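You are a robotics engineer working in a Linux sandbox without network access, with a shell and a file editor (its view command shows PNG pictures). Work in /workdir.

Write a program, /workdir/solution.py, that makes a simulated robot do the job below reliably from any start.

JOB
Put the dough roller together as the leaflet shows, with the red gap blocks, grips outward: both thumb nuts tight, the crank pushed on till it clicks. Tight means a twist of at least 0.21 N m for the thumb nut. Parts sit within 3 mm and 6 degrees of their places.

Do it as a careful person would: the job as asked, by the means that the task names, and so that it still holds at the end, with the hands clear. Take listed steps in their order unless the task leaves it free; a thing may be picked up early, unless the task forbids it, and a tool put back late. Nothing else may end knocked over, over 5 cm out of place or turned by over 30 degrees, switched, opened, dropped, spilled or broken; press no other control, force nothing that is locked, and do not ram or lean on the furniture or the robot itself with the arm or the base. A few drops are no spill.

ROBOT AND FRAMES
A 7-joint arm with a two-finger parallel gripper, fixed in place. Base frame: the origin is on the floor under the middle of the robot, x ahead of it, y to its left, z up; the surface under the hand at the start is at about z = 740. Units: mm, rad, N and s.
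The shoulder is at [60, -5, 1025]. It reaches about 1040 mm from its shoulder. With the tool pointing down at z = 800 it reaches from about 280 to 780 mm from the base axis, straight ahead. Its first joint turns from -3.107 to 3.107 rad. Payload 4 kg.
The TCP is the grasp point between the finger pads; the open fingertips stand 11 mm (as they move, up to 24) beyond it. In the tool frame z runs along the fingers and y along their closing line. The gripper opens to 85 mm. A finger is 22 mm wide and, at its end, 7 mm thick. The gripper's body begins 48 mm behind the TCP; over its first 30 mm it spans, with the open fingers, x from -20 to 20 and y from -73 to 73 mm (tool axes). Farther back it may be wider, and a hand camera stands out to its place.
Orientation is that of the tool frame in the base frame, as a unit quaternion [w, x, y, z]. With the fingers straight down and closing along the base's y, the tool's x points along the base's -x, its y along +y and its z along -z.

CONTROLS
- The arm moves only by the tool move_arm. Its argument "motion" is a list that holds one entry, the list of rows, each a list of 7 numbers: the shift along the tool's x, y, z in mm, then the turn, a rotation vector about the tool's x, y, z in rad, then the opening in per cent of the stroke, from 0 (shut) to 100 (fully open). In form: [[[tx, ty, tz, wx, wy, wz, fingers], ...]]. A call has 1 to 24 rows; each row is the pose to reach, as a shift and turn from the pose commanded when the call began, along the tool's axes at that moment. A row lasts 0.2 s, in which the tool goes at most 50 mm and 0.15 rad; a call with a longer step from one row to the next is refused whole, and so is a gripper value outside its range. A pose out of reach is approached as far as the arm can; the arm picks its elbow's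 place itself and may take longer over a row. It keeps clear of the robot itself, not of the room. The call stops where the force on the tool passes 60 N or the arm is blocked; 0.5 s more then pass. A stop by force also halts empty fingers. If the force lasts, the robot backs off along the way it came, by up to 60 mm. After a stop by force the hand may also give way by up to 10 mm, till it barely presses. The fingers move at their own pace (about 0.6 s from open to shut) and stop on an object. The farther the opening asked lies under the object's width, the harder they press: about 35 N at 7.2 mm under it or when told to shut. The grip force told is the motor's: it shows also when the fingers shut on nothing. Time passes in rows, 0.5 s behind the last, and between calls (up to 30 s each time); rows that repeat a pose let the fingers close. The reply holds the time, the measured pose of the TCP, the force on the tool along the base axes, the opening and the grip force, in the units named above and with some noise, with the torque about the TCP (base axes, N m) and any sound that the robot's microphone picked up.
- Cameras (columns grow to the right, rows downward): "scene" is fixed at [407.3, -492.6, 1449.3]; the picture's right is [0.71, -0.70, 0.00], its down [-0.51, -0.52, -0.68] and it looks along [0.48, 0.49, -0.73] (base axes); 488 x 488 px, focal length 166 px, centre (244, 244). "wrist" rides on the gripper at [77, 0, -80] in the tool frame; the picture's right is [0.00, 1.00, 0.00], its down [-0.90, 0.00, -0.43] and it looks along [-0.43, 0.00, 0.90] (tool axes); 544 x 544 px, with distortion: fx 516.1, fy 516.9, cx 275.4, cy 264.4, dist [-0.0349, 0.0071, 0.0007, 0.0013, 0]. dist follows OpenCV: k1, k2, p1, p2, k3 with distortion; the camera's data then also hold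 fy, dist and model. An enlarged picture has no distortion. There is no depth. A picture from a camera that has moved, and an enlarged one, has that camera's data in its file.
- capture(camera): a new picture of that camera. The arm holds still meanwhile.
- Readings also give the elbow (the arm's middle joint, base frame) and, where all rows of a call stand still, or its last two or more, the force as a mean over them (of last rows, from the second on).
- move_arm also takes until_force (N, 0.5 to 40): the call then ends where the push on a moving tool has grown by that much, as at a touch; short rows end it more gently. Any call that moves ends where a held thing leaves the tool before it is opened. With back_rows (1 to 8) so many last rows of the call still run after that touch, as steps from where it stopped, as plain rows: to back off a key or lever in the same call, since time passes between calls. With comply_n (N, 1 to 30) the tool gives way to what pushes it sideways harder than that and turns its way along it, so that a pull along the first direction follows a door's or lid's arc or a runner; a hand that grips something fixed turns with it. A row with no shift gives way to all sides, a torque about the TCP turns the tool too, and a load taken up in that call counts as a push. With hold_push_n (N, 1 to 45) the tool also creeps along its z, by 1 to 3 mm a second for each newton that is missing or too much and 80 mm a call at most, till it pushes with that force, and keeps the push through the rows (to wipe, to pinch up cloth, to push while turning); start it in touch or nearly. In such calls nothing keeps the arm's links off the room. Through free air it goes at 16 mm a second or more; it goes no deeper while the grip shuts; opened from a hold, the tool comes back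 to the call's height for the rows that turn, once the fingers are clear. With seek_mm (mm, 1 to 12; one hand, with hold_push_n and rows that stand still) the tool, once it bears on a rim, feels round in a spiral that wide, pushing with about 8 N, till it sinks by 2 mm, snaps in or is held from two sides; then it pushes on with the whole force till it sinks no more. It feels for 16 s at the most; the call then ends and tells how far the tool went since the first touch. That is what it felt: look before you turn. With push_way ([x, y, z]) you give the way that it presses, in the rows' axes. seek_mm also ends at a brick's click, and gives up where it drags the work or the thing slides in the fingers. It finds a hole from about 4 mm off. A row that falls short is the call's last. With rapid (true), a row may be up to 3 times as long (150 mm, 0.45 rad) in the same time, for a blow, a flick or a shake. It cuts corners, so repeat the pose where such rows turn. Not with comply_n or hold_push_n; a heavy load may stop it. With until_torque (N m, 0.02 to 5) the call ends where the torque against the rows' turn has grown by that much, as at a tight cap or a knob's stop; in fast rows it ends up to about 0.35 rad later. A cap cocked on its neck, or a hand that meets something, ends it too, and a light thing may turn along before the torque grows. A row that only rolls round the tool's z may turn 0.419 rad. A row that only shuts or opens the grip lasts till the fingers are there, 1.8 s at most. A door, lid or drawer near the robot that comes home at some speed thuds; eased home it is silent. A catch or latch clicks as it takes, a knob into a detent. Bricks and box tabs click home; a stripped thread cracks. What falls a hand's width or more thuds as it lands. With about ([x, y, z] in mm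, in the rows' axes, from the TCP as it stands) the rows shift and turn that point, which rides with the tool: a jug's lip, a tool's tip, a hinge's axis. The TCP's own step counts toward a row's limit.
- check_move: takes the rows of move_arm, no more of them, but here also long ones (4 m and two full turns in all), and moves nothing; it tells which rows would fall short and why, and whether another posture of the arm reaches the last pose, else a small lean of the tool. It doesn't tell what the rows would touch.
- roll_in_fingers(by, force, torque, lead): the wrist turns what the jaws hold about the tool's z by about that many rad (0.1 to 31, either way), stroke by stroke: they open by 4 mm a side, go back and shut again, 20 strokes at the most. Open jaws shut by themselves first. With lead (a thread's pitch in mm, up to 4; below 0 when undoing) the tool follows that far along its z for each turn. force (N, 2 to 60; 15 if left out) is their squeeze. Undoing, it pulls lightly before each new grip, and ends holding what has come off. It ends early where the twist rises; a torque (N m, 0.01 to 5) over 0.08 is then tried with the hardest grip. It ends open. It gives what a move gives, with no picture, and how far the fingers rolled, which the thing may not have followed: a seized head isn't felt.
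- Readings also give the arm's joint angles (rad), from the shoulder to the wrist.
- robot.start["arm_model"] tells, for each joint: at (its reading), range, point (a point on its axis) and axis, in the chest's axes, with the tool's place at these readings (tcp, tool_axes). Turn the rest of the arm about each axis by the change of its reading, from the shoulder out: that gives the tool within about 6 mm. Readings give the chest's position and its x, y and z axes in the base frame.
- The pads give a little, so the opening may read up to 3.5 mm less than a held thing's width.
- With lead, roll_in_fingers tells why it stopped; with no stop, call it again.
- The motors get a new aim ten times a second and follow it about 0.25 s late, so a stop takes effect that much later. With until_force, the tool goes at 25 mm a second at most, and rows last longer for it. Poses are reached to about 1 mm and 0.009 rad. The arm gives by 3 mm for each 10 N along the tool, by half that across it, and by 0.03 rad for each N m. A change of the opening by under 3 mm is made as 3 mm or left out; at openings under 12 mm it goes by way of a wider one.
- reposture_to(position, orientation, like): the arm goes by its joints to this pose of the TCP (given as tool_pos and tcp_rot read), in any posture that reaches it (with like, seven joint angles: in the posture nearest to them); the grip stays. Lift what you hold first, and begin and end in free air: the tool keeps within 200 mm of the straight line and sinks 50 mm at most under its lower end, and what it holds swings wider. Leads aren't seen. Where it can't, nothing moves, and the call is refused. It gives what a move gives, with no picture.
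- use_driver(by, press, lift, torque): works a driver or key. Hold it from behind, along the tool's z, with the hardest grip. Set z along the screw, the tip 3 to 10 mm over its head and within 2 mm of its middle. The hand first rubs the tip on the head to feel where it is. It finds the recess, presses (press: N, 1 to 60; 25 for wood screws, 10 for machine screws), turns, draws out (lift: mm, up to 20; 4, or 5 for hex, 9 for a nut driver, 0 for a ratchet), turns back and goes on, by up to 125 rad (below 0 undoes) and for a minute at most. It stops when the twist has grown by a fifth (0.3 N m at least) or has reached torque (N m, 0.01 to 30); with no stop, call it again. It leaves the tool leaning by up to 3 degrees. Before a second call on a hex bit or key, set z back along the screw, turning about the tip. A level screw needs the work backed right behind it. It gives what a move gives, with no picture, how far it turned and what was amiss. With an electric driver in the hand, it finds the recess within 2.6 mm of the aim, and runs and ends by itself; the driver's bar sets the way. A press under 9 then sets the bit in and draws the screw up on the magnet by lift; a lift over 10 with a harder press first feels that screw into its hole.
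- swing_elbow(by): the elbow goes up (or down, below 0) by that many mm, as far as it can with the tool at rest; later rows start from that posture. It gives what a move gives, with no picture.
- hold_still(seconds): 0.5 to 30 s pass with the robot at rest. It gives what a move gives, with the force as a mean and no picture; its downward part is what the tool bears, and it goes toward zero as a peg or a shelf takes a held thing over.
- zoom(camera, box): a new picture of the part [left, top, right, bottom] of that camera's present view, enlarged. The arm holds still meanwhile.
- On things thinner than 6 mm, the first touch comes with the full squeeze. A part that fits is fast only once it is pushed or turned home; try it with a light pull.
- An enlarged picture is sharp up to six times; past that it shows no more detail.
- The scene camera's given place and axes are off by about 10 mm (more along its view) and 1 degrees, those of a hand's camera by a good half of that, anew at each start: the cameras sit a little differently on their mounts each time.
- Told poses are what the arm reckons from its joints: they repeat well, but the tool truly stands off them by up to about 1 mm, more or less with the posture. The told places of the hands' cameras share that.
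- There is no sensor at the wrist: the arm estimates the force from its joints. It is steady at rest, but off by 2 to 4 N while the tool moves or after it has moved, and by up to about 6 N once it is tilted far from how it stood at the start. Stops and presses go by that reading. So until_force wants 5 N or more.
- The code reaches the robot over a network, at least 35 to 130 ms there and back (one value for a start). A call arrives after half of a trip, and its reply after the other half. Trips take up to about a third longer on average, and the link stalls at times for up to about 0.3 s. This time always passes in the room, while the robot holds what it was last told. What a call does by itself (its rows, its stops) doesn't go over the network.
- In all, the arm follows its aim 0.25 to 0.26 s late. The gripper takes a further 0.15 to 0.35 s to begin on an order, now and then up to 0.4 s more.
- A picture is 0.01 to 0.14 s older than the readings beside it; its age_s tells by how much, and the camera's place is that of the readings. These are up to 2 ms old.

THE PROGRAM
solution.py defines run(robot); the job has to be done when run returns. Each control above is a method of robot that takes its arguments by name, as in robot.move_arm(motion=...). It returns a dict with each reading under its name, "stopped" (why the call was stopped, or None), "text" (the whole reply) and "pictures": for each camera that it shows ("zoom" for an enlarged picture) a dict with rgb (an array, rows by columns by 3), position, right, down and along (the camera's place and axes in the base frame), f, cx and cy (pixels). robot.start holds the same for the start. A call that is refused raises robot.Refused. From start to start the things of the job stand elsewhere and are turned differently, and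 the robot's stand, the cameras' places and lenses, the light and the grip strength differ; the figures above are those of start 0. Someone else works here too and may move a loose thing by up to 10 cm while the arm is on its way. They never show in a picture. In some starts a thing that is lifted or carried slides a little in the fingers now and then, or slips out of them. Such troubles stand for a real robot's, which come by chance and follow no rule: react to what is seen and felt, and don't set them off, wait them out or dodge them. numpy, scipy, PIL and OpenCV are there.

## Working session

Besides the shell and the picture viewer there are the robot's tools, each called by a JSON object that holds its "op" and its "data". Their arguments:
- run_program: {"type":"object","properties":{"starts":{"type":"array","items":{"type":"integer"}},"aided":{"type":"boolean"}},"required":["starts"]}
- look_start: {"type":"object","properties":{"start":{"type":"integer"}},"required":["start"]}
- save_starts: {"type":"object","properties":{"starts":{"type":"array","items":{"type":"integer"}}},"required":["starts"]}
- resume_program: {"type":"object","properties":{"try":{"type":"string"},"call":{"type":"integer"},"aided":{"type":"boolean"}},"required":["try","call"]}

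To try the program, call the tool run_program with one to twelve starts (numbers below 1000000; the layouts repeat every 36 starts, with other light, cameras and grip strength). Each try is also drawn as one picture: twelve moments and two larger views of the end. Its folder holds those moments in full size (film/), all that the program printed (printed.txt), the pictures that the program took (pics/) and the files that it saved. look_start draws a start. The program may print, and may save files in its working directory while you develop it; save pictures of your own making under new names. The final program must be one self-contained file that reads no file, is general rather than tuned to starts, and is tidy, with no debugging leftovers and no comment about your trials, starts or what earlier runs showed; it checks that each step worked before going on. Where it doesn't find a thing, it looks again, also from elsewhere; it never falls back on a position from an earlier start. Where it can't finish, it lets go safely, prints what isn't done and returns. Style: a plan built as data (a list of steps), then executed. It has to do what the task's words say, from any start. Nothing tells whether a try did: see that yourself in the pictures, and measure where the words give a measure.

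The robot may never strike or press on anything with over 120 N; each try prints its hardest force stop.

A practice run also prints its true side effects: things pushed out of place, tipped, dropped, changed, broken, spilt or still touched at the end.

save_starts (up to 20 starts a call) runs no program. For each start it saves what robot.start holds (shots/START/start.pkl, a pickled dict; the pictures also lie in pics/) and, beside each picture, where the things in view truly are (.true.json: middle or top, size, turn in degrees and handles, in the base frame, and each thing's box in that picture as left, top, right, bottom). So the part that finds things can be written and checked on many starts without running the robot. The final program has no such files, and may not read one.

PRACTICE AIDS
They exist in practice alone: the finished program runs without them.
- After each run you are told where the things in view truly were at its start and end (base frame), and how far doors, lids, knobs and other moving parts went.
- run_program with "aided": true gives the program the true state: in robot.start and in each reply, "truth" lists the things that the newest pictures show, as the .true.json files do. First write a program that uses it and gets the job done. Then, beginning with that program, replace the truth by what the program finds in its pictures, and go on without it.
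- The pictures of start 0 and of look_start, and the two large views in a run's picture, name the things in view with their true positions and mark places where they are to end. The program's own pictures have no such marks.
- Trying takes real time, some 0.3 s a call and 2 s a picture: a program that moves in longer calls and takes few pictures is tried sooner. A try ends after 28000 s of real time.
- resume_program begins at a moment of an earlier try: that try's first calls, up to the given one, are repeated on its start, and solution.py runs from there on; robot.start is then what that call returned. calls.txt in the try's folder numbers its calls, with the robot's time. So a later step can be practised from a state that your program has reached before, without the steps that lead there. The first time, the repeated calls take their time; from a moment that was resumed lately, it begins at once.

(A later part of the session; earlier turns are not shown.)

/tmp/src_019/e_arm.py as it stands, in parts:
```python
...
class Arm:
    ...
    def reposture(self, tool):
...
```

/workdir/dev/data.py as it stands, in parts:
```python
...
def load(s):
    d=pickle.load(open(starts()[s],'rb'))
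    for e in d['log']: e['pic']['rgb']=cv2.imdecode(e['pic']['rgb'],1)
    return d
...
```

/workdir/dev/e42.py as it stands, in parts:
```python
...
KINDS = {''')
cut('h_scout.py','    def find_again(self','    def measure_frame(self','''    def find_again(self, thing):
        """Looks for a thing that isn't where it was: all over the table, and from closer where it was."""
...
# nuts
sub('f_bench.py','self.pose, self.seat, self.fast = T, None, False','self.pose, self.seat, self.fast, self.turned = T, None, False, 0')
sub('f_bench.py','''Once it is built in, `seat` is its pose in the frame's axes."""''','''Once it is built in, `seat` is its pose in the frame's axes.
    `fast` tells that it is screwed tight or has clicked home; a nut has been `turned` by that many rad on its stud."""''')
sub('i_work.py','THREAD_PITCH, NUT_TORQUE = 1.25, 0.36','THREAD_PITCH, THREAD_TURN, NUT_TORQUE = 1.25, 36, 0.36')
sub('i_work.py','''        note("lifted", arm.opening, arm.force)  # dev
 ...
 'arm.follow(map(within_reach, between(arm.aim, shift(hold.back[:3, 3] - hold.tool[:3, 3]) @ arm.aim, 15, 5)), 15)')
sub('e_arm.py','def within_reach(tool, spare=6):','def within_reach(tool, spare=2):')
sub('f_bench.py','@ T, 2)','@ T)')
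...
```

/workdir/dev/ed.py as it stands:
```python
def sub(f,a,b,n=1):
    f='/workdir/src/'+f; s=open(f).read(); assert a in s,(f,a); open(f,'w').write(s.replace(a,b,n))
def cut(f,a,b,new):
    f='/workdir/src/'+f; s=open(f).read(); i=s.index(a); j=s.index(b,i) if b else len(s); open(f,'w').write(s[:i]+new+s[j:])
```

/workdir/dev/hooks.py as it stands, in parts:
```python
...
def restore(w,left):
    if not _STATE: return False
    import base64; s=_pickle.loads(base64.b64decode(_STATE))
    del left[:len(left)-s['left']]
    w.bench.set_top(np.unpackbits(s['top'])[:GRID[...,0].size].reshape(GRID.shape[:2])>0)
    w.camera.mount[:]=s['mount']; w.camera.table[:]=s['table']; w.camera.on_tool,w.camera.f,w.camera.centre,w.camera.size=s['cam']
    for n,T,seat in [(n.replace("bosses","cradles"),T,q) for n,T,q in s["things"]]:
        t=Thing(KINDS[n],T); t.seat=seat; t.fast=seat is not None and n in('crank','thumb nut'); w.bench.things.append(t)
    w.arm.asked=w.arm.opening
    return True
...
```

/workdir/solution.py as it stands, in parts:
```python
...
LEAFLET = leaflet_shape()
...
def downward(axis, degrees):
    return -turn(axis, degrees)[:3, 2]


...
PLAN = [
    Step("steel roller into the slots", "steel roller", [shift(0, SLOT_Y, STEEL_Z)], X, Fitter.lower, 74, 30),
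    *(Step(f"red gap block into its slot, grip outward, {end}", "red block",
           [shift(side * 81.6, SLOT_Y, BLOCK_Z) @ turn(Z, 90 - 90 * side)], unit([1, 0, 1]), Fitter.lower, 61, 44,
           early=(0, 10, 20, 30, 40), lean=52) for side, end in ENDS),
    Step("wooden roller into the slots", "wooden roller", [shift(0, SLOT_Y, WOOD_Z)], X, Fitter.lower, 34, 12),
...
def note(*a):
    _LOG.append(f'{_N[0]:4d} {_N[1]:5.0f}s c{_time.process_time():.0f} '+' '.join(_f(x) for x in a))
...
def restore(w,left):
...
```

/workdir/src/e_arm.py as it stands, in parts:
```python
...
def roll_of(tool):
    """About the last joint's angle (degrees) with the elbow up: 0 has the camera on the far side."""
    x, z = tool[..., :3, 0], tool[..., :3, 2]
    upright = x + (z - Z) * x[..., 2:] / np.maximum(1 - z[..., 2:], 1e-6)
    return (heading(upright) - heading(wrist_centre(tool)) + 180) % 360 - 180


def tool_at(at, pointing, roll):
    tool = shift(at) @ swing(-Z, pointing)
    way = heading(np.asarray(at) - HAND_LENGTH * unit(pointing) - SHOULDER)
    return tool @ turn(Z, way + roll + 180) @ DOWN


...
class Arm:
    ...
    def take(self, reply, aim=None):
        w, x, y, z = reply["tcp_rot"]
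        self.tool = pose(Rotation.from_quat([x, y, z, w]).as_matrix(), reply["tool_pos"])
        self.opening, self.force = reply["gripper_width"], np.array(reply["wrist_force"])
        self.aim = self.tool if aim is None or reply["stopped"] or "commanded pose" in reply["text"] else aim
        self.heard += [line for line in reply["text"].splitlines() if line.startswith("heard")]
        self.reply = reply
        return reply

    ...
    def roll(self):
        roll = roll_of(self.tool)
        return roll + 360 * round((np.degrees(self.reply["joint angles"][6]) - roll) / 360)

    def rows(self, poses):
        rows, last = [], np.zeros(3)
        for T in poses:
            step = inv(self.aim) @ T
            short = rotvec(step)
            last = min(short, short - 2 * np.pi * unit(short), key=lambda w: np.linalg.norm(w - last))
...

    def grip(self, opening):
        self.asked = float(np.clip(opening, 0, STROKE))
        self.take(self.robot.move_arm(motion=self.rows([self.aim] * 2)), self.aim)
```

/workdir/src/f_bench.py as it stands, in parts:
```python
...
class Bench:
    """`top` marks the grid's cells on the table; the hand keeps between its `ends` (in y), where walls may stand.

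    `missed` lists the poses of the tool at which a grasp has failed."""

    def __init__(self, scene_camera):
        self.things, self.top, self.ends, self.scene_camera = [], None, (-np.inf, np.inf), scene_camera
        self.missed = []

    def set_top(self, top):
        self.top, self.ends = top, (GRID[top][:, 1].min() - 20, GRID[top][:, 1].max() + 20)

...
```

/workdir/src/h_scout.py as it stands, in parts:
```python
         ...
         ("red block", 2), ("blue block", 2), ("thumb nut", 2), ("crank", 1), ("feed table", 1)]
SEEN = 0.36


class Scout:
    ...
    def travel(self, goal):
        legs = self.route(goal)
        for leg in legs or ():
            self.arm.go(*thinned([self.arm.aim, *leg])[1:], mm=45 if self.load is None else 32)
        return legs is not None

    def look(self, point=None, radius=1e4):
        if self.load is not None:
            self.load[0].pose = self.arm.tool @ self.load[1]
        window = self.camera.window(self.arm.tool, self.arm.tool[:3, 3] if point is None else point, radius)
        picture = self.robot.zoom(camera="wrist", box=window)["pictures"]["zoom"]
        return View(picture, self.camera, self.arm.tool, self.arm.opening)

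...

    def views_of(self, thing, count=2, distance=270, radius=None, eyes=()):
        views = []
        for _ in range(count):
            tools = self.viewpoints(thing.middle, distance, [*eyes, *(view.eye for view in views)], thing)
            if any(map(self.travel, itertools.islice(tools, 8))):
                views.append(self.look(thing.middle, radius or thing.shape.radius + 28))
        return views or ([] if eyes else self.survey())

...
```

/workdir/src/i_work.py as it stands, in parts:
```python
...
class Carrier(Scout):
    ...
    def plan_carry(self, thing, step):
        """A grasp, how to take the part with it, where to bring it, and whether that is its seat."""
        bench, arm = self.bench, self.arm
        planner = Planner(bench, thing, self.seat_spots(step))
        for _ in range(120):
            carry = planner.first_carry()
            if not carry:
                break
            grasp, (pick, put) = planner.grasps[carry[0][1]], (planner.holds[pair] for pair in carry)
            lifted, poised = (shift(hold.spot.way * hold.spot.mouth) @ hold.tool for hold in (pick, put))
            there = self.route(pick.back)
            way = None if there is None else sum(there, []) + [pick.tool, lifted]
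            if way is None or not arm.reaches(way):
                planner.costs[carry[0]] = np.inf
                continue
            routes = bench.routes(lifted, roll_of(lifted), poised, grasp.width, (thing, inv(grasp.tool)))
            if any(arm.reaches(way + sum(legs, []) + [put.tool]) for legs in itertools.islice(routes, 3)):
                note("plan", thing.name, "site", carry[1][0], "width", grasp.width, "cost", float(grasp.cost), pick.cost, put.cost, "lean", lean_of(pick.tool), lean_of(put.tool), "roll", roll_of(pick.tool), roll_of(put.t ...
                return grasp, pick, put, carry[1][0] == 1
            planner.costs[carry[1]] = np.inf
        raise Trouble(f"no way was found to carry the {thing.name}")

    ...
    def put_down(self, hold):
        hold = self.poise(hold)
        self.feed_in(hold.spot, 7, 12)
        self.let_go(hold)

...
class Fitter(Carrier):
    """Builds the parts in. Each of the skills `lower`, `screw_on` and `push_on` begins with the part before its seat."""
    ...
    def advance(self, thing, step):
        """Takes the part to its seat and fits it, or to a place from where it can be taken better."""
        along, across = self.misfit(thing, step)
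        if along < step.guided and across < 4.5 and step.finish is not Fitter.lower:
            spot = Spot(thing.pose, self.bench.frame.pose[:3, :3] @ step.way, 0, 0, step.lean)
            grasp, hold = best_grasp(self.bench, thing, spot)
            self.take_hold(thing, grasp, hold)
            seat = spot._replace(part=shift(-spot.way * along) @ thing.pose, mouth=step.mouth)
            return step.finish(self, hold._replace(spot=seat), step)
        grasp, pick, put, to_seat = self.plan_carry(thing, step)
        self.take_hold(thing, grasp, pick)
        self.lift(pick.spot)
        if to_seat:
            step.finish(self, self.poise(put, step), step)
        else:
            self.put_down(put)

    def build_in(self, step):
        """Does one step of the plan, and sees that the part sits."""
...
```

```bash
cd /workdir; cat dev/ed.py; cat > dev/e44.py <<'E'
from ed import *
sub('e_arm.py','''        self.opening, self.force = reply["gripper_width"], np.array(reply["wrist_force"])
''','''        self.opening, self.force = reply["gripper_width"], np.array(reply["wrist_force"])
        self.joints = np.degrees(reply["joint angles"])
''')
sub('e_arm.py','''        roll = roll_of(self.tool)
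        return roll + 360 * round((np.degrees(self.reply["joint angles"][6]) - roll) / 360)
''','''        roll = roll_of(self.tool)
        return roll - 360 * np.sign(roll) * (roll * self.joints[6] < -110 ** 2)

    @property
    def twist(self):
        """How far (degrees) the upper arm or the forearm is turned about itself."""
        return np.abs(self.joints[[2, 4]]).max()
''')
sub('e_arm.py','''    def grip(self, opening):''','''    def reposture(self, tool, joints):
        x, y, z, w = map(float, Rotation.from_matrix(tool[:3, :3]).as_quat())
        try:
            self.take(self.robot.reposture_to(position=tool[:3, 3].tolist(), orientation=[w, x, y, z], like=joints))
        except self.robot.Refused:
            return False
        return True

    def grip(self, opening):''')
sub('h_scout.py','''    def look(self, point=None, radius=1e4):''','''    def compose(self):
        """Brings the empty arm back to the posture that its ways are planned for: elbow up, and no joint flipped."""
        arm = self.arm
        if arm.twist > 35:
            note("swing", arm.joints)  # dev
            arm.take(self.robot.swing_elbow(by=400))
            note("swung", arm.joints)  # dev
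        for lean in (45, 60, 20):
            start, goal = (tool_at(HIGH, downward(Y, -lean), roll) for roll in (arm.roll, 0))
            if arm.twist > 80 and self.travel(start):
                arm.reposture(goal, [0, 0.2, 0, 1.7, 0, 0.5, 0])
                note("reposture", lean, arm.joints, arm.reply["text"])  # dev

    def look(self, point=None, radius=1e4):''')
sub('h_scout.py','SEEN = 0.36\n','SEEN, HIGH = 0.36, (650, 0, 1120)\n')
sub('h_scout.py','''radius=None, eyes=()):
        views = []
''','''radius=None, eyes=()):
        views = []
        self.compose()
''')
sub('i_work.py','''        bench, arm = self.bench, self.arm
        planner =''','''        bench, arm = self.bench, self.arm
        self.compose()
        planner =''')
sub('i_work.py','''        else:
            self.put_down(put)
''','''        else:
            self.bench.missed.append(put.tool)
            self.put_down(put)
''')
sub('f_bench.py','''`missed` lists the poses of the tool at which a grasp has failed."""''','''`missed` lists poses of the tool that are better not tried again: where a grasp has failed or a part was parked."""''')
E
cd dev && python e44.py && cd .. && cat > /tmp/x_compose.py <<'E'
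def _run(robot):
    w=Fitter(robot); left=list(PLAN); restore(w,left)
    print(w.arm.joints); w.compose(); print(w.arm.joints, w.arm.tool[:3,3]); print('\n'.join(l[:700] for l in _LOG))
E
python dev/build.py dev runs/024_start98/state0131.pkl /tmp/x_compose.py; ls runs/024_start101/state*; tail -8 solution.py | cut -c1-200; python -c "
import sys; sys.path.insert(0,'dev')
from plan import *
print(downward(Y,-45), LEAFLET.high, LEAFLET.low)"
```

```text
def sub(f,a,b,n=1):
    f='/workdir/src/'+f; s=open(f).read(); assert a in s,(f,a); open(f,'w').write(s.replace(a,b,n))
def cut(f,a,b,new):
    f='/workdir/src/'+f; s=open(f).read(); i=s.index(a); j=s.index(b,i) if b else len(s); open(f,'w').write(s[:i]+new+s[j:])
2156 lines
runs/024_start101/state0032.pkl
runs/024_start101/state0065.pkl
runs/024_start101/state0099.pkl
runs/024_start101/state0464.pkl
runs/024_start101/state0497.pkl
runs/024_start101/state0531.pkl
runs/024_start101/state0567.pkl
runs/024_start101/state0605.pkl
runs/024_start101/state0640.pkl
runs/024_start101/state0675.pkl
    th=self.load[0]; e=dict(call=view.call,name=th.name,before=before,after=self.load[1].copy(),others=[(t.name,t.pose.copy()) for t in self.bench.things if t is not th],truth=truth)
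    if truth:
        c=min(truth['things'] if isinstance(truth,dict) else truth,key=lambda t:np.linalg.norm(np.array(t.get('centre',[0,0,0]))-th.middle))
        note('   truth',c['name'],'err',(np.array(c['centre'])-th.middle)@view.tool[:3,:3],'nominal',(np.array(c['centre'])-apply(view.tool@before,th.shape.middle))@view.tool[:3,:3],'tilt',c.get('tilt
        s=self.robot.start['pictures']['scene']; l=apply(inv(told_pose(s)),th.middle); p=s['f']*l[:2]/l[2]+[s['cx'],s['cy']]
        z=self.robot.zoom(camera='scene',box=[*(p-40),*(p+40)])['pictures']['zoom']; e['scene']={**z,'rgb':cv2.imencode('.png',np.ascontiguousarray(z['rgb']))[1]}
    _HAND.append(e); _pickle.dump(_HAND,open('hand.pkl','wb'))
Carrier.measure_load=_ml2
[ 0.70710678 -0.         -0.70710678] [210. 193. 265.] [-210.    0.    0.]
```

```bash
cd /workdir; cat dev/build.py; grep -n "_run" solution.py | head
```

```text
import sys,glob,base64,re
# build.py final | dev [state.pkl] [extra.py]
text=''.join(open(f).read() for f in sorted(glob.glob('/workdir/src/*.py')))
if sys.argv[1]=='final':
    out=[]; lines=text.split('\n'); dedent=False
    for l in lines:
        if l.endswith('# dev'):
            dedent=l.strip().startswith('if not restore'); continue
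        out.append(l[4:] if dedent else l); dedent=False
    text='\n'.join(out)
else:
    st=[a for a in sys.argv[2:] if a.endswith('.pkl')]
    text+=''.join(open(a).read() for a in sys.argv[2:] if a.endswith('.py'))
    text+=f"\n_STATE={base64.b64encode(open(st[0],'rb').read()) if st else None!r}\n"+open('/workdir/dev/hooks.py').read()
open('/workdir/solution.py','w').write(text); compile(text,'solution.py','exec'); print(len(text.split('\n')),'lines')
2068:def _run(robot):
2135:_run=run
2138:    try: _run(spy)
```

```bash
cd /workdir; sed -i 's/def _run/def run/' /tmp/x_compose.py; python dev/build.py dev runs/024_start98/state0131.pkl /tmp/x_compose.py
```

```text
2156 lines
```

{"op": "resume_program", "data": {"try": "024_start98", "call": 131}}

```text
start 98: the program ran to its end; ended at 211 s after 13 calls; force stops 0; side effects: none; picture: runs/025_start98/film.png
truly, at the start (base frame, mm): dough roller frame middle [612.0, -46.0, 813.0], turned -81.0 degrees; steel roller middle [764.0, -290.0, 768.0], turned 0.0 degrees; wooden roller middle [689.0, -300.0, 768.0], turned 0.0 degrees; feed table middle [545.0, -348.0, 775.0], turned -58.0 degrees; red gap block middle [608.0, 361.0, 764.0], turned 29.0 degrees; red gap block middle [646.0, 151.0, 750.0], turned 46.0 degrees; top bridge middle [542.0, 319.0, 765.0], turned -90.0 degrees; thumb nut middle [775.0, 110.0, 747.0], turned -13.0 degrees; thumb nut middle [739.0, 229.0, 757.0], turned -21.0 degrees; roller crank middle [654.0, 283.0, 761.0], turned 180.0 degrees; crank board middle [670.0, 280.0, 745.0], turned 90.0 degrees; blue gap block middle [715.0, 311.0, 763.0], turned -90.0 degrees; dough roller leaflet middle [405.0, -23.0, 873.0], turned 88.0 degrees;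 blue gap block middle [715.0, 369.0, 763.0], turned 90.0 degrees
truly, at the end (base frame, mm): dough roller frame middle [612.0, -46.0, 813.0], turned -81.0 degrees; steel roller middle [631.0, -52.0, 800.0], turned -171.0 degrees; wooden roller middle [689.0, -300.0, 768.0], turned 0.0 degrees; feed table middle [544.0, -348.0, 775.0], turned -58.0 degrees; red gap block middle [642.0, -124.0, 820.0], turned -81.0 degrees; top bridge middle [542.0, 319.0, 765.0], turned -90.0 degrees; roller crank middle [654.0, 284.0, 761.0], turned -180.0 degrees; dough roller leaflet middle [405.0, -23.0, 873.0], turned 88.0 degrees; roller board middle [670.0, -290.0, 755.0], turned 90.0 degrees
[ -39.08   50.19  -74.43   65.37 -125.19  -84.51  175.73]
[ -38.9    50.19  -74.2    65.2  -125.42  -84.63  175.73] [ 652.9  -99.4 1025.7]
   0     0s c1 swing [-39.1 50.2 -74.4 65.4 -125.2 -84.5 175.7]
   1   210s c1 swung [-38.9 50.2 -74.2 65.2 -125.4 -84.6 175.7]
   1   210s c1 REFUSED check_move 100.11764705882354 is not a number from 0 to 100
   1   210s c1 REFUSED check_move 100.11764705882354 is not a number from 0 to 100
   1   210s c1 REFUSED check_move 100.11764705882354 is not a number from 0 to 100
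   1   210s c1 REFUSED check_move 100.11764705882354 is not a number from 0 to 100
   1   210s c1 REFUSED check_move 100.11764705882354 is not a number from 0 to 100
   1   210s c1 REFUSED check_move 100.11764705882354 is not a number from 0 to 100
   1   210s c1 REFUSED check_move 100.11764705882354 is not a number from 0 to 100
   1   210s c1 REFUSED check_move 100.11764705882354 is not a number from 0 to 100
   1   210s c1 REFUSED check_move 100.11764705882354 is not a number from 0 to 100
   1   210s c1 REFUSED check_move 100.11764705882354 is not a number from 0 to 100
   1   210s c1 REFUSED check_move 100.11764705882354 is not a number from 0 to 100
   1   210s c1 REFUSED check_move 100.11764705882354 is not a number from 0 to 100
```

```bash
cd /workdir; sed -i 's/w.arm.asked=w.arm.opening/w.arm.asked=min(w.arm.opening,STROKE)/' dev/hooks.py; python dev/build.py dev runs/024_start98/state0131.pkl /tmp/x_compose.py
```

```text
2156 lines
```

{"op": "resume_program", "data": {"try": "024_start98", "call": 131}}

```text
start 98: the program ran to its end; ended at 221 s after 4 calls; force stops 0; side effects: none; picture: runs/026_start98/film.png
truly, at the start (base frame, mm): dough roller frame middle [612.0, -46.0, 813.0], turned -81.0 degrees; steel roller middle [764.0, -290.0, 768.0], turned 0.0 degrees; wooden roller middle [689.0, -300.0, 768.0], turned 0.0 degrees; feed table middle [545.0, -348.0, 775.0], turned -58.0 degrees; red gap block middle [608.0, 361.0, 764.0], turned 29.0 degrees; red gap block middle [646.0, 151.0, 750.0], turned 46.0 degrees; top bridge middle [542.0, 319.0, 765.0], turned -90.0 degrees; thumb nut middle [775.0, 110.0, 747.0], turned -13.0 degrees; thumb nut middle [739.0, 229.0, 757.0], turned -21.0 degrees;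 roller crank middle [654.0, 283.0, 761.0], turned 180.0 degrees; crank board middle [670.0, 280.0, 745.0], turned 90.0 degrees; blue gap block middle [715.0, 311.0, 763.0], turned -90.0 degrees; dough roller leaflet middle [405.0, -23.0, 873.0], turned 88.0 degrees; blue gap block middle [715.0, 369.0, 763.0], turned 90.0 degrees
truly, at the end (base frame, mm): dough roller frame middle [612.0, -46.0, 813.0], turned -81.0 degrees; steel roller middle [631.0, -52.0, 800.0], turned -171.0 degrees; wooden roller middle [689.0, -300.0, 768.0], turned 0.0 degrees; feed table middle [544.0, -348.0, 775.0], turned -58.0 degrees; red gap block middle [642.0, -124.0, 820.0], turned -81.0 degrees; top bridge middle [542.0, 319.0, 765.0], turned -90.0 degrees; thumb nut middle [775.0, 110.0, 747.0], turned -13.0 degrees; thumb nut middle [739.0, 229.0, 757.0], turned -21.0 degrees; roller crank middle [654.0, 284.0, 761.0], turned -180.0 degrees; dough roller leaflet middle [405.0, -23.0, 873.0], turned 88.0 degrees
[ -39.08   50.19  -74.43   65.37 -125.19  -84.51  175.73]
[ 2.12 10.03  2.69 98.61 -0.97 26.41  0.92] [ 649.9   -0.7 1119.7]
   0     0s c1 swing [-39.1 50.2 -74.4 65.4 -125.2 -84.5 175.7]
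   1   210s c1 swung [-38.9 50.2 -74.2 65.2 -125.4 -84.6 175.7]
   4   221s c1 reposture 45 [2.1 10.0 2.7 98.6 -1.0 26.4 0.9] time_s: 221.0
tool_pos: [649.9, -0.7, 1119.7]
tcp_rot: [0.001, 0.924, -0.001, 0.383]
wrist_force: [-1.1, -0.8, 1.8]
moment: [-0.02, 0.04, 0.03]
gripper_width: 85.1
finger_force: 0.1
joint angles: [0.037, 0.175, 0.047, 1.721, -0.017, 0.461, 0.016]
elbow: [133.2, -3.1, 1439.2]
chest position: [-0.1, 0.2, 1024.7]
chest axes: [[1.0, 0.0, 0.0], [0.0, 1.0, 0.0], [0.0, 0.0, 1.0]]
```

```bash
cd /workdir; python - <<'E'
import pickle,glob,numpy as np
for k in range(36):
    s=pickle.load(open(f'shots/{k}/start.pkl','rb'))
    print(k,np.round(s['pictures']['scene']['position']),end='; ')
E
```

```text
0 [ 407. -493. 1449.]; 1 [  57. -496. 1448.]; 2 [ 405. -641. 1449.]; 3 [  58. -493. 1450.]; 4 [ 405.  492. 1448.]; 5 [ 405. -639. 1292.]; 6 [ 400. -641. 1448.]; 7 [ 229. -493. 1290.]; 8 [ 402. -493. 1287.]; 9 [ 403.  639. 1290.]; 10 [  58. -644. 1449.]; 11 [  58. -638. 1294.]; 12 [ 227. -641. 1290.]; 13 [ 404.  493. 1287.]; 14 [ 403. -492. 1448.]; 15 [ 405. -492. 1448.]; 16 [  57. -494. 1448.]; 17 [ 405. -642. 1448.]; 18 [ 400.  491. 1287.]; 19 [ 399. -641. 1448.]; 20 [  60. -497. 1449.]; 21 [ 227.  640. 1451.]; 22 [ 400. -642. 1447.]; 23 [  58. -495. 1448.]; 24 [ 403.  641. 1289.]; 25 [  60. -495. 1450.]; 26 [ 226. -490. 1450.]; 27 [  60. -644. 1451.]; 28 [ 225. -494. 1448.]; 29 [  57. -643. 1449.]; 30 [  59. -492. 1292.]; 31 [ 401. -496. 1445.]; 32 [  58. -494. 1450.]; 33 [ 401. -494. 1446.]; 34 [ 398.  494. 1446.]; 35 [ 228. -494. 1288.]; 
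```

View /workdir/runs/026_start98/film.png

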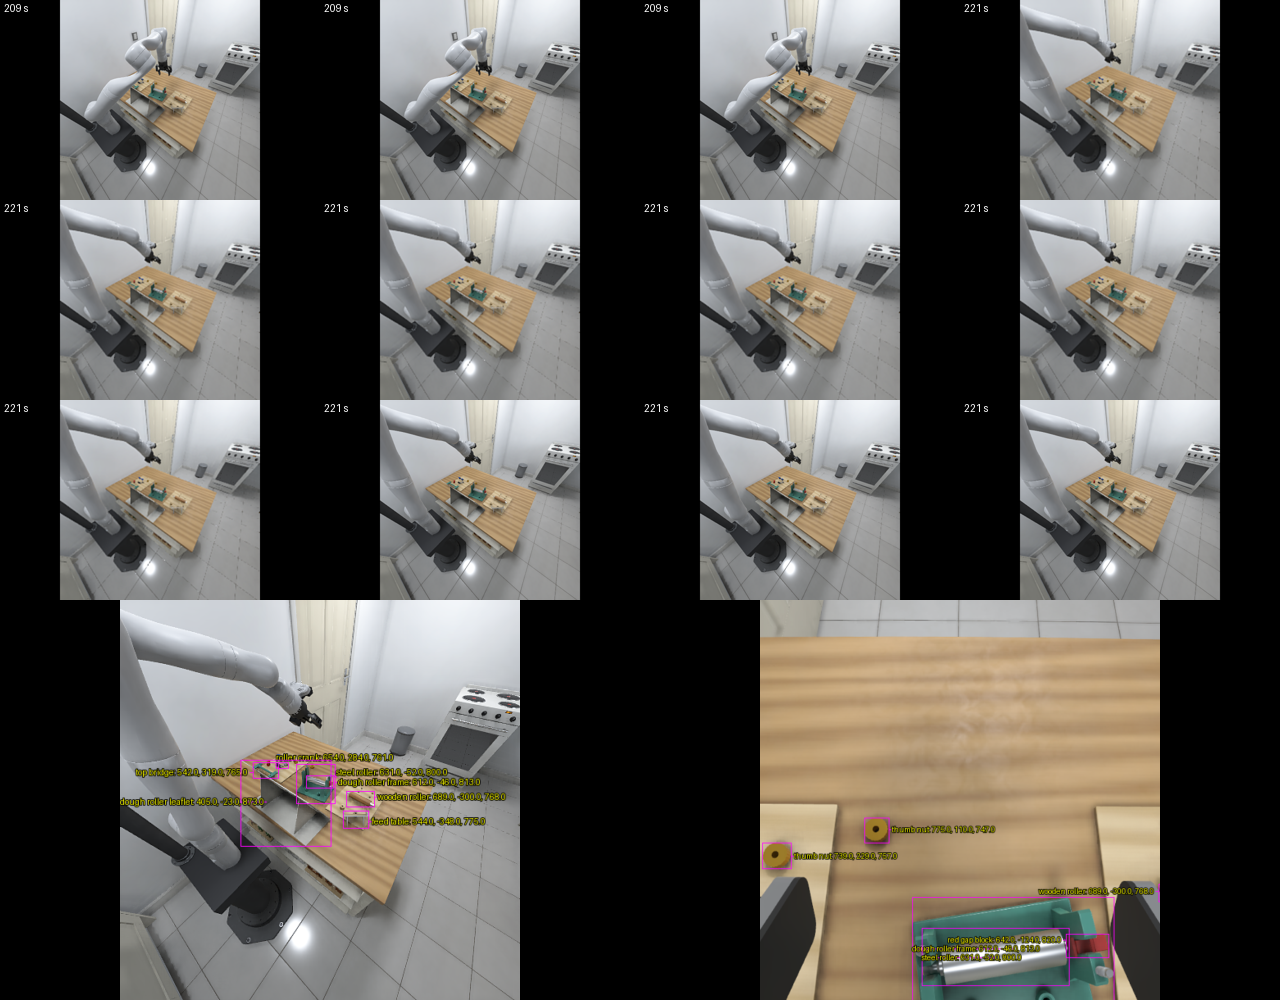

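```bash
cd /workdir; cat > dev/e45.py <<'E'
from ed import *
cut('h_scout.py','''        arm = self.arm
        if arm.twist > 35:''','    def look(self, point=None','''        for lean in (45, 60, 20):
            start, goal = (tool_at(HIGH, downward(Y, -lean), roll) for roll in (self.arm.roll, 0))
            if self.arm.twist > 65 and self.travel(start):
                note("twisted", self.arm.joints)  # dev
                self.arm.reposture(goal, EASY_JOINTS)
                note("reposture", lean, self.arm.joints)  # dev

''')
sub('h_scout.py','SEEN, HIGH = 0.36, (650, 0, 1120)\n','SEEN = 0.36\nHIGH, EASY_JOINTS = (650, 0, 1120), [0, 0.2, 0, 1.7, 0, 0.5, 0]\n')
sub('e_arm.py','''        except self.robot.Refused:
            return False
        return True
''','''        except self.robot.Refused:
            pass
''')
sub('e_arm.py','''    def reposture(self, tool, joints):
''','''    def reposture(self, tool, joints):
        """Goes by the joints to a pose, in the posture nearest to those angles, if the arm can."""
''')
E
cd dev && python e45.py && cd .. && python dev/build.py dev runs/024_start101/state0032.pkl /tmp/x_compose.py
```

```text
2153 lines
```

{"op": "resume_program", "data": {"try": "024_start101", "call": 32}}

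```text
start 101: the program ran to its end; ended at 58 s after 3 calls; force stops 0; side effects: none; picture: runs/027_start101/film.png
truly, at the start (base frame, mm): dough roller frame middle [568.0, -10.0, 813.0], turned 143.0 degrees; steel roller middle [665.0, -317.0, 768.0], turned -6.0 degrees; wooden roller middle [590.0, -319.0, 768.0], turned -6.0 degrees; feed table middle [493.0, -360.0, 789.0], turned -5.0 degrees; red gap block middle [505.0, 241.0, 764.0], turned -90.0 degrees; red gap block middle [675.0, 385.0, 764.0], turned 123.0 degrees; top bridge middle [461.0, 372.0, 760.0], turned 100.0 degrees; thumb nut middle [669.0, 196.0, 757.0], turned 39.0 degrees; thumb nut middle [763.0, 209.0, 747.0], turned 14.0 degrees; roller crank middle [556.0, 294.0, 761.0], turned -176.0 degrees; crank board middle [571.0, 292.0, 745.0], turned 94.0 degrees; dough roller leaflet middle [299.0, -7.0, 873.0], turned 91.0 degrees; blue gap block middle [611.0, 383.0, 763.0], turned 94.0 degrees; blue gap block middle [614.0, 326.0, 763.0], turned -86.0 degrees
truly, at the end (base frame, mm): dough roller frame middle [568.0, -10.0, 813.0], turned 143.0 degrees; steel roller middle [665.0, -317.0, 768.0], turned -6.0 degrees; wooden roller middle [590.0, -319.0, 768.0], turned -6.0 degrees; feed table middle [493.0, -360.0, 789.0], turned -5.0 degrees; red gap block middle [675.0, 385.0, 764.0], turned 123.0 degrees; top bridge middle [461.0, 372.0, 760.0], turned 100.0 degrees; thumb nut middle [763.0, 209.0, 747.0], turned 14.0 degrees; roller crank middle [556.0, 294.0, 761.0], turned -176.0 degrees
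[146.68 -49.5   85.31  73.8   51.11 103.88  71.79]
[ 2.81  9.91  4.01 98.61 -3.5  26.59  3.38] [ 649.7   -0.2 1119.9]
   2    51s c1 twisted [123.6 -46.2 76.4 100.0 81.2 65.3 54.2]
   3    57s c1 reposture 45 [2.8 9.9 4.0 98.6 -3.5 26.6 3.4]
```

```bash
cd /workdir; python dev/build.py dev
```

```text
2150 lines
```

{"op": "run_program", "data": {"starts": [98,103,105,106,107,133,114,120,115,111,123,121]}}

```text
start 98: the program ran to its end; ended at 870 s after 388 calls; force stops 0; side effects: none; picture: runs/028_start98/film.png
truly, at the start (base frame, mm): dough roller frame middle [612.0, -46.0, 813.0], turned -81.0 degrees; steel roller middle [764.0, -290.0, 768.0], turned 0.0 degrees; wooden roller middle [689.0, -300.0, 768.0], turned 0.0 degrees; feed table middle [545.0, -348.0, 775.0], turned -58.0 degrees; red gap block middle [608.0, 361.0, 764.0], turned 29.0 degrees; red gap block middle [646.0, 151.0, 750.0], turned 46.0 degrees; top bridge middle [542.0, 319.0, 765.0], turned -90.0 degrees; thumb nut middle [775.0, 110.0, 747.0], turned -13.0 degrees; thumb nut middle [739.0, 229.0, 757.0], turned -21.0 degrees; roller crank middle [654.0, 283.0, 761.0], turned 180.0 degrees; crank board middle [670.0, 280.0, 745.0], turned 90.0 degrees; blue gap block middle [715.0, 311.0, 763.0], turned -90.0 degrees; dough roller leaflet middle [405.0, -23.0, 873.0], turned 88.0 degrees; blue gap block middle [715.0, 369.0, 763.0], turned 90.0 degrees
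truly, at the end (base frame, mm): dough roller frame middle [612.0, -46.0, 813.0], turned -81.0 degrees; steel roller middle [631.0, -52.0, 800.0], turned -171.0 degrees; wooden roller middle [628.0, -43.0, 840.0], turned 9.0 degrees; feed table middle [577.0, -52.0, 793.0], turned -81.0 degrees; red gap block middle [642.0, -123.0, 820.0], turned -81.0 degrees; top bridge middle [629.0, -43.0, 861.0], turned 99.0 degrees; thumb nut middle [621.0, -120.0, 877.0], turned -9.0 degrees; roller crank middle [648.0, -160.0, 781.0], turned -171.0 degrees; roller board middle [670.0, -290.0, 755.0], turned 90.0 degrees; dough roller leaflet middle [405.0, -23.0, 873.0], turned 88.0 degrees

start 103: the program ran to its end; ended at 887 s after 389 calls; force stops 0; side effects: none; picture: runs/028_start103/film.png
truly, at the start (base frame, mm): dough roller frame middle [662.0, -57.0, 813.0], turned -85.0 degrees; steel roller middle [714.0, -340.0, 768.0], turned 0.0 degrees; wooden roller middle [639.0, -350.0, 768.0], turned 0.0 degrees; feed table middle [523.0, -252.0, 775.0], turned 109.0 degrees; red gap block middle [575.0, 94.0, 750.0], turned -105.0 degrees; red gap block middle [665.0, 210.0, 764.0], turned 90.0 degrees; top bridge middle [522.0, 230.0, 765.0], turned 90.0 degrees; thumb nut middle [749.0, 235.0, 757.0], turned 74.0 degrees; thumb nut middle [699.0, 95.0, 747.0], turned -127.0 degrees; roller crank middle [604.0, 233.0, 761.0], turned 180.0 degrees; dough roller leaflet middle [351.0, -90.0, 873.0], turned 89.0 degrees; crank board middle [620.0, 230.0, 745.0], turned 90.0 degrees; blue gap block middle [665.0, 261.0, 763.0], turned -90.0 degrees
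truly, at the end (base frame, mm): dough roller frame middle [661.0, -57.0, 813.0], turned -85.0 degrees; steel roller middle [679.0, -66.0, 800.0], turned -175.0 degrees; wooden roller middle [679.0, -56.0, 840.0], turned 5.0 degrees; feed table middle [626.0, -61.0, 793.0], turned -85.0 degrees; red gap block middle [686.0, -138.0, 820.0], turned -85.0 degrees; top bridge middle [679.0, -56.0, 861.0], turned -85.0 degrees; thumb nut middle [692.0, 20.0, 877.0], turned 58.0 degrees; thumb nut middle [665.0, -132.0, 877.0], turned 176.0 degrees; roller crank middle [688.0, -175.0, 781.0], turned 6.0 degrees; roller board middle [620.0, -340.0, 755.0], turned 90.0 degrees; dough roller leaflet middle [350.0, -88.0, 873.0], turned 89.0 degrees

start 105: the program ran to its end; ended at 865 s after 374 calls; force stops 0; side effects: none; picture: runs/028_start105/film.png
truly, at the start (base frame, mm): dough roller frame middle [585.0, -99.0, 813.0], turned -166.0 degrees; steel roller middle [660.0, -380.0, 768.0], turned 3.0 degrees; wooden roller middle [585.0, -394.0, 768.0], turned 3.0 degrees; feed table middle [442.0, -290.0, 762.0], turned 88.0 degrees; red gap block middle [559.0, 56.0, 764.0], turned -142.0 degrees; red gap block middle [540.0, 273.0, 764.0], turned 151.0 degrees; top bridge middle [462.0, 170.0, 765.0], turned 91.0 degrees; thumb nut middle [761.0, 87.0, 747.0], turned 129.0 degrees; thumb nut middle [643.0, 76.0, 757.0], turned 49.0 degrees; roller crank middle [545.0, 174.0, 761.0], turned -179.0 degrees; dough roller leaflet middle [303.0, -205.0, 873.0], turned 89.0 degrees; crank board middle [560.0, 171.0, 745.0], turned 91.0 degrees; blue gap block middle [605.0, 203.0, 763.0], turned -89.0 degrees; blue gap block middle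 [604.0, 261.0, 763.0], turned 91.0 degrees
truly, at the end (base frame, mm): dough roller frame middle [585.0, -100.0, 813.0], turned -166.0 degrees; steel roller middle [581.0, -119.0, 800.0], turned 104.0 degrees; wooden roller middle [590.0, -116.0, 840.0], turned 104.0 degrees; feed table middle [577.0, -65.0, 793.0], turned -166.0 degrees; red gap block middle [511.0, -137.0, 820.0], turned -166.0 degrees; top bridge middle [590.0, -117.0, 861.0], turned 14.0 degrees; thumb nut middle [667.0, -117.0, 877.0], turned 32.0 degrees; thumb nut middle [512.0, -116.0, 877.0], turned -100.0 degrees; roller crank middle [474.0, -146.0, 781.0], turned 104.0 degrees; dough roller leaflet middle [303.0, -205.0, 873.0], turned 89.0 degrees; roller board middle [566.0, -385.0, 755.0], turned 93.0 degrees; crank board middle [560.0, 171.0, 745.0], turned 91.0 degrees

start 106: the program ran to its end; ended at 999 s after 477 calls; force stops 0; side effects: none; picture: runs/028_start106/film.png
truly, at the start (base frame, mm): dough roller frame middle [632.0, 158.0, 813.0], turned 157.0 degrees; steel roller middle [665.0, -113.0, 768.0], turned 0.0 degrees; wooden roller middle [590.0, -123.0, 768.0], turned 0.0 degrees; feed table middle [490.0, -57.0, 789.0], turned 46.0 degrees; red gap block middle [574.0, 378.0, 764.0], turned -24.0 degrees; red gap block middle [669.0, 544.0, 764.0], turned -144.0 degrees; top bridge middle [429.0, 519.0, 760.0], turned -100.0 degrees; thumb nut middle [701.0, 318.0, 747.0], turned -125.0 degrees; roller crank middle [555.0, 483.0, 761.0], turned 180.0 degrees; dough roller leaflet middle [313.0, 165.0, 873.0], turned 91.0 degrees; crank board middle [570.0, 480.0, 745.0], turned 90.0 degrees
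truly, at the end (base frame, mm): dough roller frame middle [632.0, 158.0, 813.0], turned 157.0 degrees; steel roller middle [616.0, 145.0, 800.0], turned 67.0 degrees; wooden roller middle [625.0, 141.0, 840.0], turned 67.0 degrees; feed table middle [646.0, 190.0, 793.0], turned 157.0 degrees; red gap block middle [549.0, 173.0, 820.0], turned 157.0 degrees; top bridge middle [625.0, 142.0, 861.0], turned 157.0 degrees; thumb nut middle [686.0, 94.0, 877.0], turned -118.0 degrees; thumb nut middle [564.0, 189.0, 877.0], turned -124.0 degrees; roller crank middle [515.0, 187.0, 781.0], turned 63.0 degrees; dough roller leaflet middle [313.0, 165.0, 873.0], turned 91.0 degrees; crank board middle [570.0, 480.0, 745.0], turned 90.0 degrees; roller board middle [571.0, -114.0, 755.0], turned 90.0 degrees

start 107: the program ran to its end; ended at 1001 s after 524 calls; force stops 0; side effects: none; picture: runs/028_start107/film.png
truly, at the start (base frame, mm): dough roller frame middle [581.0, -73.0, 813.0], turned -87.0 degrees; steel roller middle [714.0, -340.0, 768.0], turned 0.0 degrees; wooden roller middle [639.0, -350.0, 768.0], turned 0.0 degrees; feed table middle [443.0, -419.0, 762.0], turned 126.0 degrees; red gap block middle [670.0, 164.0, 764.0], turned -173.0 degrees; red gap block middle [576.0, 79.0, 750.0], turned 171.0 degrees; top bridge middle [522.0, 230.0, 765.0], turned 90.0 degrees; roller crank middle [604.0, 233.0, 761.0], turned 180.0 degrees; crank board middle [620.0, 230.0, 745.0], turned 90.0 degrees; blue gap block middle [665.0, 319.0, 763.0], turned 90.0 degrees; blue gap block middle [665.0, 261.0, 763.0], turned -90.0 degrees; dough roller leaflet middle [362.0, -76.0, 873.0], turned 91.0 degrees
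truly, at the end (base frame, mm): dough roller frame middle [581.0, -73.0, 813.0], turned -87.0 degrees; steel roller middle [599.0, -83.0, 800.0], turned -177.0 degrees; wooden roller middle [598.0, -73.0, 840.0], turned 3.0 degrees; feed table middle [546.0, -75.0, 793.0], turned -87.0 degrees; red gap block middle [603.0, -155.0, 820.0], turned -87.0 degrees; top bridge middle [599.0, -73.0, 861.0], turned -87.0 degrees; thumb nut middle [582.0, -148.0, 877.0], turned 115.0 degrees; thumb nut middle [615.0, 4.0, 877.0], turned 110.0 degrees; roller crank middle [604.0, -193.0, 781.0], turned -177.0 degrees; roller board middle [620.0, -340.0, 755.0], turned 90.0 degrees; dough roller leaflet middle [362.0, -76.0, 873.0], turned 91.0 degrees

start 133: the program ran to its end; ended at 955 s after 427 calls; force stops 0; side effects: none; picture: runs/028_start133/film.png
truly, at the start (base frame, mm): dough roller frame middle [671.0, -56.0, 813.0], turned -103.0 degrees; steel roller middle [713.0, -359.0, 768.0], turned 4.0 degrees; wooden roller middle [639.0, -374.0, 768.0], turned 4.0 degrees; feed table middle [534.0, -404.0, 789.0], turned 12.0 degrees; red gap block middle [499.0, 85.0, 750.0], turned 155.0 degrees; red gap block middle [659.0, 135.0, 764.0], turned -123.0 degrees; top bridge middle [476.0, 256.0, 760.0], turned 54.0 degrees; thumb nut middle [805.0, 143.0, 747.0], turned -130.0 degrees; thumb nut middle [681.0, 185.0, 757.0], turned 80.0 degrees; roller crank middle [605.0, 233.0, 761.0], turned 180.0 degrees; dough roller leaflet middle [355.0, -60.0, 873.0], turned 90.0 degrees; crank board middle [620.0, 230.0, 745.0], turned 90.0 degrees; blue gap block middle [665.0, 261.0, 763.0], turned -90.0 degrees
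truly, at the end (base frame, mm): dough roller frame middle [671.0, -56.0, 813.0], turned -103.0 degrees; steel roller middle [686.0, -69.0, 800.0], turned 167.0 degrees; wooden roller middle [689.0, -60.0, 840.0], turned 167.0 degrees; feed table middle [637.0, -48.0, 793.0], turned 77.0 degrees; red gap block middle [706.0, 20.0, 820.0], turned 77.0 degrees; red gap block middle [670.0, -140.0, 820.0], turned -102.0 degrees; top bridge middle [689.0, -60.0, 861.0], turned 77.0 degrees; thumb nut middle [724.0, 9.0, 877.0], turned 148.0 degrees; thumb nut middle [652.0, -129.0, 877.0], turned 80.0 degrees; roller crank middle [662.0, -176.0, 781.0], turned 166.0 degrees; dough roller leaflet middle [355.0, -60.0, 873.0], turned 90.0 degrees; roller board middle [619.0, -365.0, 755.0], turned 94.0 degrees

start 114: the program ran to its end; ended at 1250 s after 613 calls; force stops 0; side effects: none; picture: runs/028_start114/film.png
truly, at the start (base frame, mm): dough roller frame middle [612.0, -80.0, 813.0], turned -93.0 degrees; steel roller middle [713.0, -352.0, 768.0], turned 2.0 degrees; wooden roller middle [639.0, -364.0, 768.0], turned 2.0 degrees; feed table middle [560.0, -301.0, 789.0], turned -107.0 degrees; red gap block middle [661.0, 154.0, 764.0], turned -93.0 degrees; red gap block middle [549.0, 95.0, 750.0], turned 22.0 degrees; top bridge middle [523.0, 250.0, 765.0], turned 87.0 degrees; thumb nut middle [773.0, 175.0, 747.0], turned 87.0 degrees; thumb nut middle [695.0, 202.0, 757.0], turned 165.0 degrees; roller crank middle [605.0, 250.0, 761.0], turned 177.0 degrees; dough roller leaflet middle [355.0, -68.0, 873.0], turned 92.0 degrees
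truly, at the end (base frame, mm): dough roller frame middle [612.0, -80.0, 813.0], turned -93.0 degrees; steel roller middle [629.0, -92.0, 800.0], turned 177.0 degrees; wooden roller middle [629.0, -82.0, 840.0], turned -3.0 degrees; feed table middle [577.0, -78.0, 793.0], turned -93.0 degrees; red gap block middle [625.0, -163.0, 820.0], turned -93.0 degrees; top bridge middle [630.0, -82.0, 861.0], turned -93.0 degrees; thumb nut middle [654.0, -7.0, 877.0], turned 55.0 degrees; thumb nut middle [605.0, -155.0, 877.0], turned 115.0 degrees; roller crank middle [623.0, -201.0, 781.0], turned 175.0 degrees; roller board middle [620.0, -355.0, 755.0], turned 92.0 degrees; dough roller leaflet middle [340.0, -97.0, 873.0], turned 89.0 degrees

start 120: the program ran to its end; ended at 1020 s after 503 calls; force stops 0; side effects: none; picture: runs/028_start120/film.png
truly, at the start (base frame, mm): dough roller frame middle [687.0, -74.0, 813.0], turned -86.0 degrees; steel roller middle [715.0, -397.0, 768.0], turned -2.0 degrees; wooden roller middle [640.0, -404.0, 768.0], turned -2.0 degrees; feed table middle [513.0, -449.0, 775.0], turned -149.0 degrees; red gap block middle [586.0, 273.0, 764.0], turned 105.0 degrees; red gap block middle [592.0, 114.0, 764.0], turned 35.0 degrees; top bridge middle [522.0, 180.0, 765.0], turned 90.0 degrees; thumb nut middle [713.0, 214.0, 757.0], turned -129.0 degrees; roller crank middle [604.0, 183.0, 761.0], turned 180.0 degrees; blue gap block middle [665.0, 269.0, 763.0], turned 90.0 degrees; crank board middle [620.0, 180.0, 745.0], turned 90.0 degrees
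truly, at the end (base frame, mm): dough roller frame middle [687.0, -74.0, 813.0], turned -86.0 degrees; steel roller middle [705.0, -82.0, 800.0], turned -176.0 degrees; wooden roller middle [704.0, -72.0, 840.0], turned 4.0 degrees; feed table middle [651.0, -76.0, 793.0], turned 94.0 degrees; red gap block middle [709.0, -154.0, 820.0], turned -86.0 degrees; top bridge middle [705.0, -74.0, 861.0], turned -86.0 degrees; thumb nut middle [689.0, -149.0, 877.0], turned 13.0 degrees; thumb nut middle [719.0, 3.0, 877.0], turned -99.0 degrees; roller crank middle [710.0, -191.0, 782.0], turned -176.0 degrees; roller board middle [619.0, -393.0, 755.0], turned 88.0 degrees; dough roller leaflet middle [355.0, -110.0, 873.0], turned 90.0 degrees

start 115: the program ran to its end; ended at 1198 s after 638 calls; force stops 0; side effects: none; picture: runs/028_start115/film.png
truly, at the start (base frame, mm): dough roller frame middle [602.0, -52.0, 813.0], turned 178.0 degrees; steel roller middle [711.0, -340.0, 768.0], turned -4.0 degrees; wooden roller middle [635.0, -344.0, 768.0], turned -4.0 degrees; feed table middle [485.0, -368.0, 775.0], turned 178.0 degrees; red gap block middle [602.0, 85.0, 750.0], turned -22.0 degrees; top bridge middle [513.0, 237.0, 765.0], turned 89.0 degrees; thumb nut middle [708.0, 78.0, 747.0], turned -119.0 degrees; roller crank middle [595.0, 239.0, 761.0], turned 179.0 degrees; dough roller leaflet middle [355.0, -60.0, 873.0], turned 90.0 degrees; roller board middle [617.0, -333.0, 755.0], turned 86.0 degrees
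truly, at the end (base frame, mm): dough roller frame middle [602.0, -51.0, 813.0], turned 178.0 degrees; steel roller middle [592.0, -69.0, 800.0], turned 88.0 degrees; wooden roller middle [602.0, -70.0, 840.0], turned 88.0 degrees; feed table middle [603.0, -16.0, 793.0], turned 178.0 degrees; red gap block middle [520.0, -66.0, 820.0], turned 176.0 degrees; top bridge middle [601.0, -69.0, 861.0], turned -2.0 degrees; thumb nut middle [676.0, -92.0, 877.0], turned -121.0 degrees; thumb nut middle [527.0, -46.0, 877.0], turned 130.0 degrees; roller crank middle [483.0, -65.0, 781.0], turned -92.0 degrees; dough roller leaflet middle [354.0, -60.0, 873.0], turned 90.0 degrees; roller board middle [617.0, -333.0, 755.0], turned 86.0 degrees; crank board middle [611.0, 235.0, 745.0], turned 89.0 degrees

start 111: the program ran to its end; ended at 980 s after 455 calls; force stops 0; side effects: none; picture: runs/028_start111/film.png
truly, at the start (base frame, mm): dough roller frame middle [617.0, 70.0, 813.0], turned 177.0 degrees; steel roller middle [711.0, -230.0, 768.0], turned -2.0 degrees; wooden roller middle [635.0, -237.0, 768.0], turned -2.0 degrees; feed table middle [485.0, -284.0, 789.0], turned 76.0 degrees; red gap block middle [597.0, 244.0, 764.0], turned 146.0 degrees; red gap block middle [666.0, 237.0, 764.0], turned 128.0 degrees; top bridge middle [500.0, 380.0, 760.0], turned -80.0 degrees; thumb nut middle [716.0, 181.0, 747.0], turned 24.0 degrees; roller crank middle [604.0, 333.0, 761.0], turned -180.0 degrees; dough roller leaflet middle [352.0, 12.0, 873.0], turned 89.0 degrees; crank board middle [620.0, 330.0, 745.0], turned 90.0 degrees; blue gap block middle [665.0, 361.0, 763.0], turned -90.0 degrees; blue gap block middle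 [665.0, 419.0, 763.0], turned 90.0 degrees
truly, at the end (base frame, mm): dough roller frame middle [617.0, 70.0, 813.0], turned 177.0 degrees; steel roller middle [607.0, 53.0, 800.0], turned 87.0 degrees; wooden roller middle [617.0, 52.0, 840.0], turned 87.0 degrees; feed table middle [619.0, 106.0, 793.0], turned 177.0 degrees; red gap block middle [534.0, 57.0, 820.0], turned 177.0 degrees; top bridge middle [615.0, 52.0, 861.0], turned 177.0 degrees; thumb nut middle [542.0, 76.0, 877.0], turned -101.0 degrees; thumb nut middle [690.0, 29.0, 877.0], turned -169.0 degrees; roller crank middle [498.0, 60.0, 781.0], turned 87.0 degrees; dough roller leaflet middle [352.0, 12.0, 873.0], turned 89.0 degrees; crank board middle [620.0, 330.0, 745.0], turned 90.0 degrees; roller board middle [616.0, -227.0, 755.0], turned 88.0 degrees

start 123: the program ran to its end; ended at 880 s after 386 calls; force stops 0; side effects: none; picture: runs/028_start123/film.png
truly, at the start (base frame, mm): dough roller frame middle [730.0, -47.0, 813.0], turned 145.0 degrees; steel roller middle [760.0, -320.0, 768.0], turned -1.0 degrees; wooden roller middle [684.0, -328.0, 768.0], turned -1.0 degrees; feed table middle [605.0, -245.0, 789.0], turned -65.0 degrees; red gap block middle [655.0, 163.0, 764.0], turned 69.0 degrees; red gap block middle [685.0, 107.0, 754.0], turned 121.0 degrees; top bridge middle [572.0, 230.0, 765.0], turned 90.0 degrees; roller crank middle [654.0, 233.0, 761.0], turned 180.0 degrees; dough roller leaflet middle [407.0, 45.0, 873.0], turned 92.0 degrees
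truly, at the end (base frame, mm): dough roller frame middle [730.0, -47.0, 813.0], turned 145.0 degrees; steel roller middle [712.0, -56.0, 800.0], turned 55.0 degrees; wooden roller middle [720.0, -62.0, 840.0], turned 55.0 degrees; feed table middle [751.0, -18.0, 793.0], turned -34.0 degrees; red gap block middle [653.0, -15.0, 820.0], turned 145.0 degrees; top bridge middle [719.0, -61.0, 861.0], turned -35.0 degrees; thumb nut middle [771.0, -121.0, 877.0], turned -65.0 degrees; thumb nut middle [670.0, -2.0, 877.0], turned 155.0 degrees; roller crank middle [622.0, 6.0, 781.0], turned -124.0 degrees; dough roller leaflet middle [407.0, 45.0, 873.0], turned 92.0 degrees; crank board middle [670.0, 230.0, 745.0], turned 90.0 degrees; roller board middle [665.0, -318.0, 755.0], turned 89.0 degrees

start 121: the program ran to its end; ended at 881 s after 386 calls; force stops 0; side effects: none; picture: runs/028_start121/film.png
truly, at the start (base frame, mm): dough roller frame middle [562.0, 182.0, 813.0], turned -63.0 degrees; steel roller middle [538.0, 469.0, 768.0], turned -180.0 degrees; wooden roller middle [613.0, 479.0, 768.0], turned -180.0 degrees; feed table middle [717.0, 441.0, 789.0], turned -93.0 degrees; red gap block middle [611.0, 1.0, 764.0], turned -96.0 degrees; red gap block middle [768.0, 3.0, 764.0], turned 110.0 degrees; top bridge middle [750.0, -149.0, 760.0], turned 93.0 degrees; thumb nut middle [546.0, 27.0, 757.0], turned -19.0 degrees; thumb nut middle [453.0, -4.0, 747.0], turned 73.0 degrees; roller crank middle [646.0, -83.0, 761.0], turned 0.0 degrees
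truly, at the end (base frame, mm): dough roller frame middle [562.0, 182.0, 813.0], turned -63.0 degrees; steel roller middle [582.0, 182.0, 800.0], turned -153.0 degrees; wooden roller middle [577.0, 190.0, 840.0], turned 27.0 degrees; feed table middle [530.0, 166.0, 793.0], turned -63.0 degrees; red gap block middle [614.0, 117.0, 820.0], turned -63.0 degrees; red gap block middle [540.0, 263.0, 820.0], turned 117.0 degrees; top bridge middle [577.0, 190.0, 861.0], turned 116.0 degrees; thumb nut middle [593.0, 114.0, 877.0], turned 17.0 degrees; thumb nut middle [561.0, 266.0, 877.0], turned 106.0 degrees; roller crank middle [631.0, 84.0, 781.0], turned -155.0 degrees; crank board middle [630.0, -80.0, 745.0], turned -90.0 degrees; blue gap block middle [585.0, -111.0, 763.0], turned 90.0 degrees; blue gap block middle [585.0, -169.0, 763.0], turned -90.0 degrees; dough roller leaflet middle [896.0, 216.0, 873.0], turned -90.0 degrees
```

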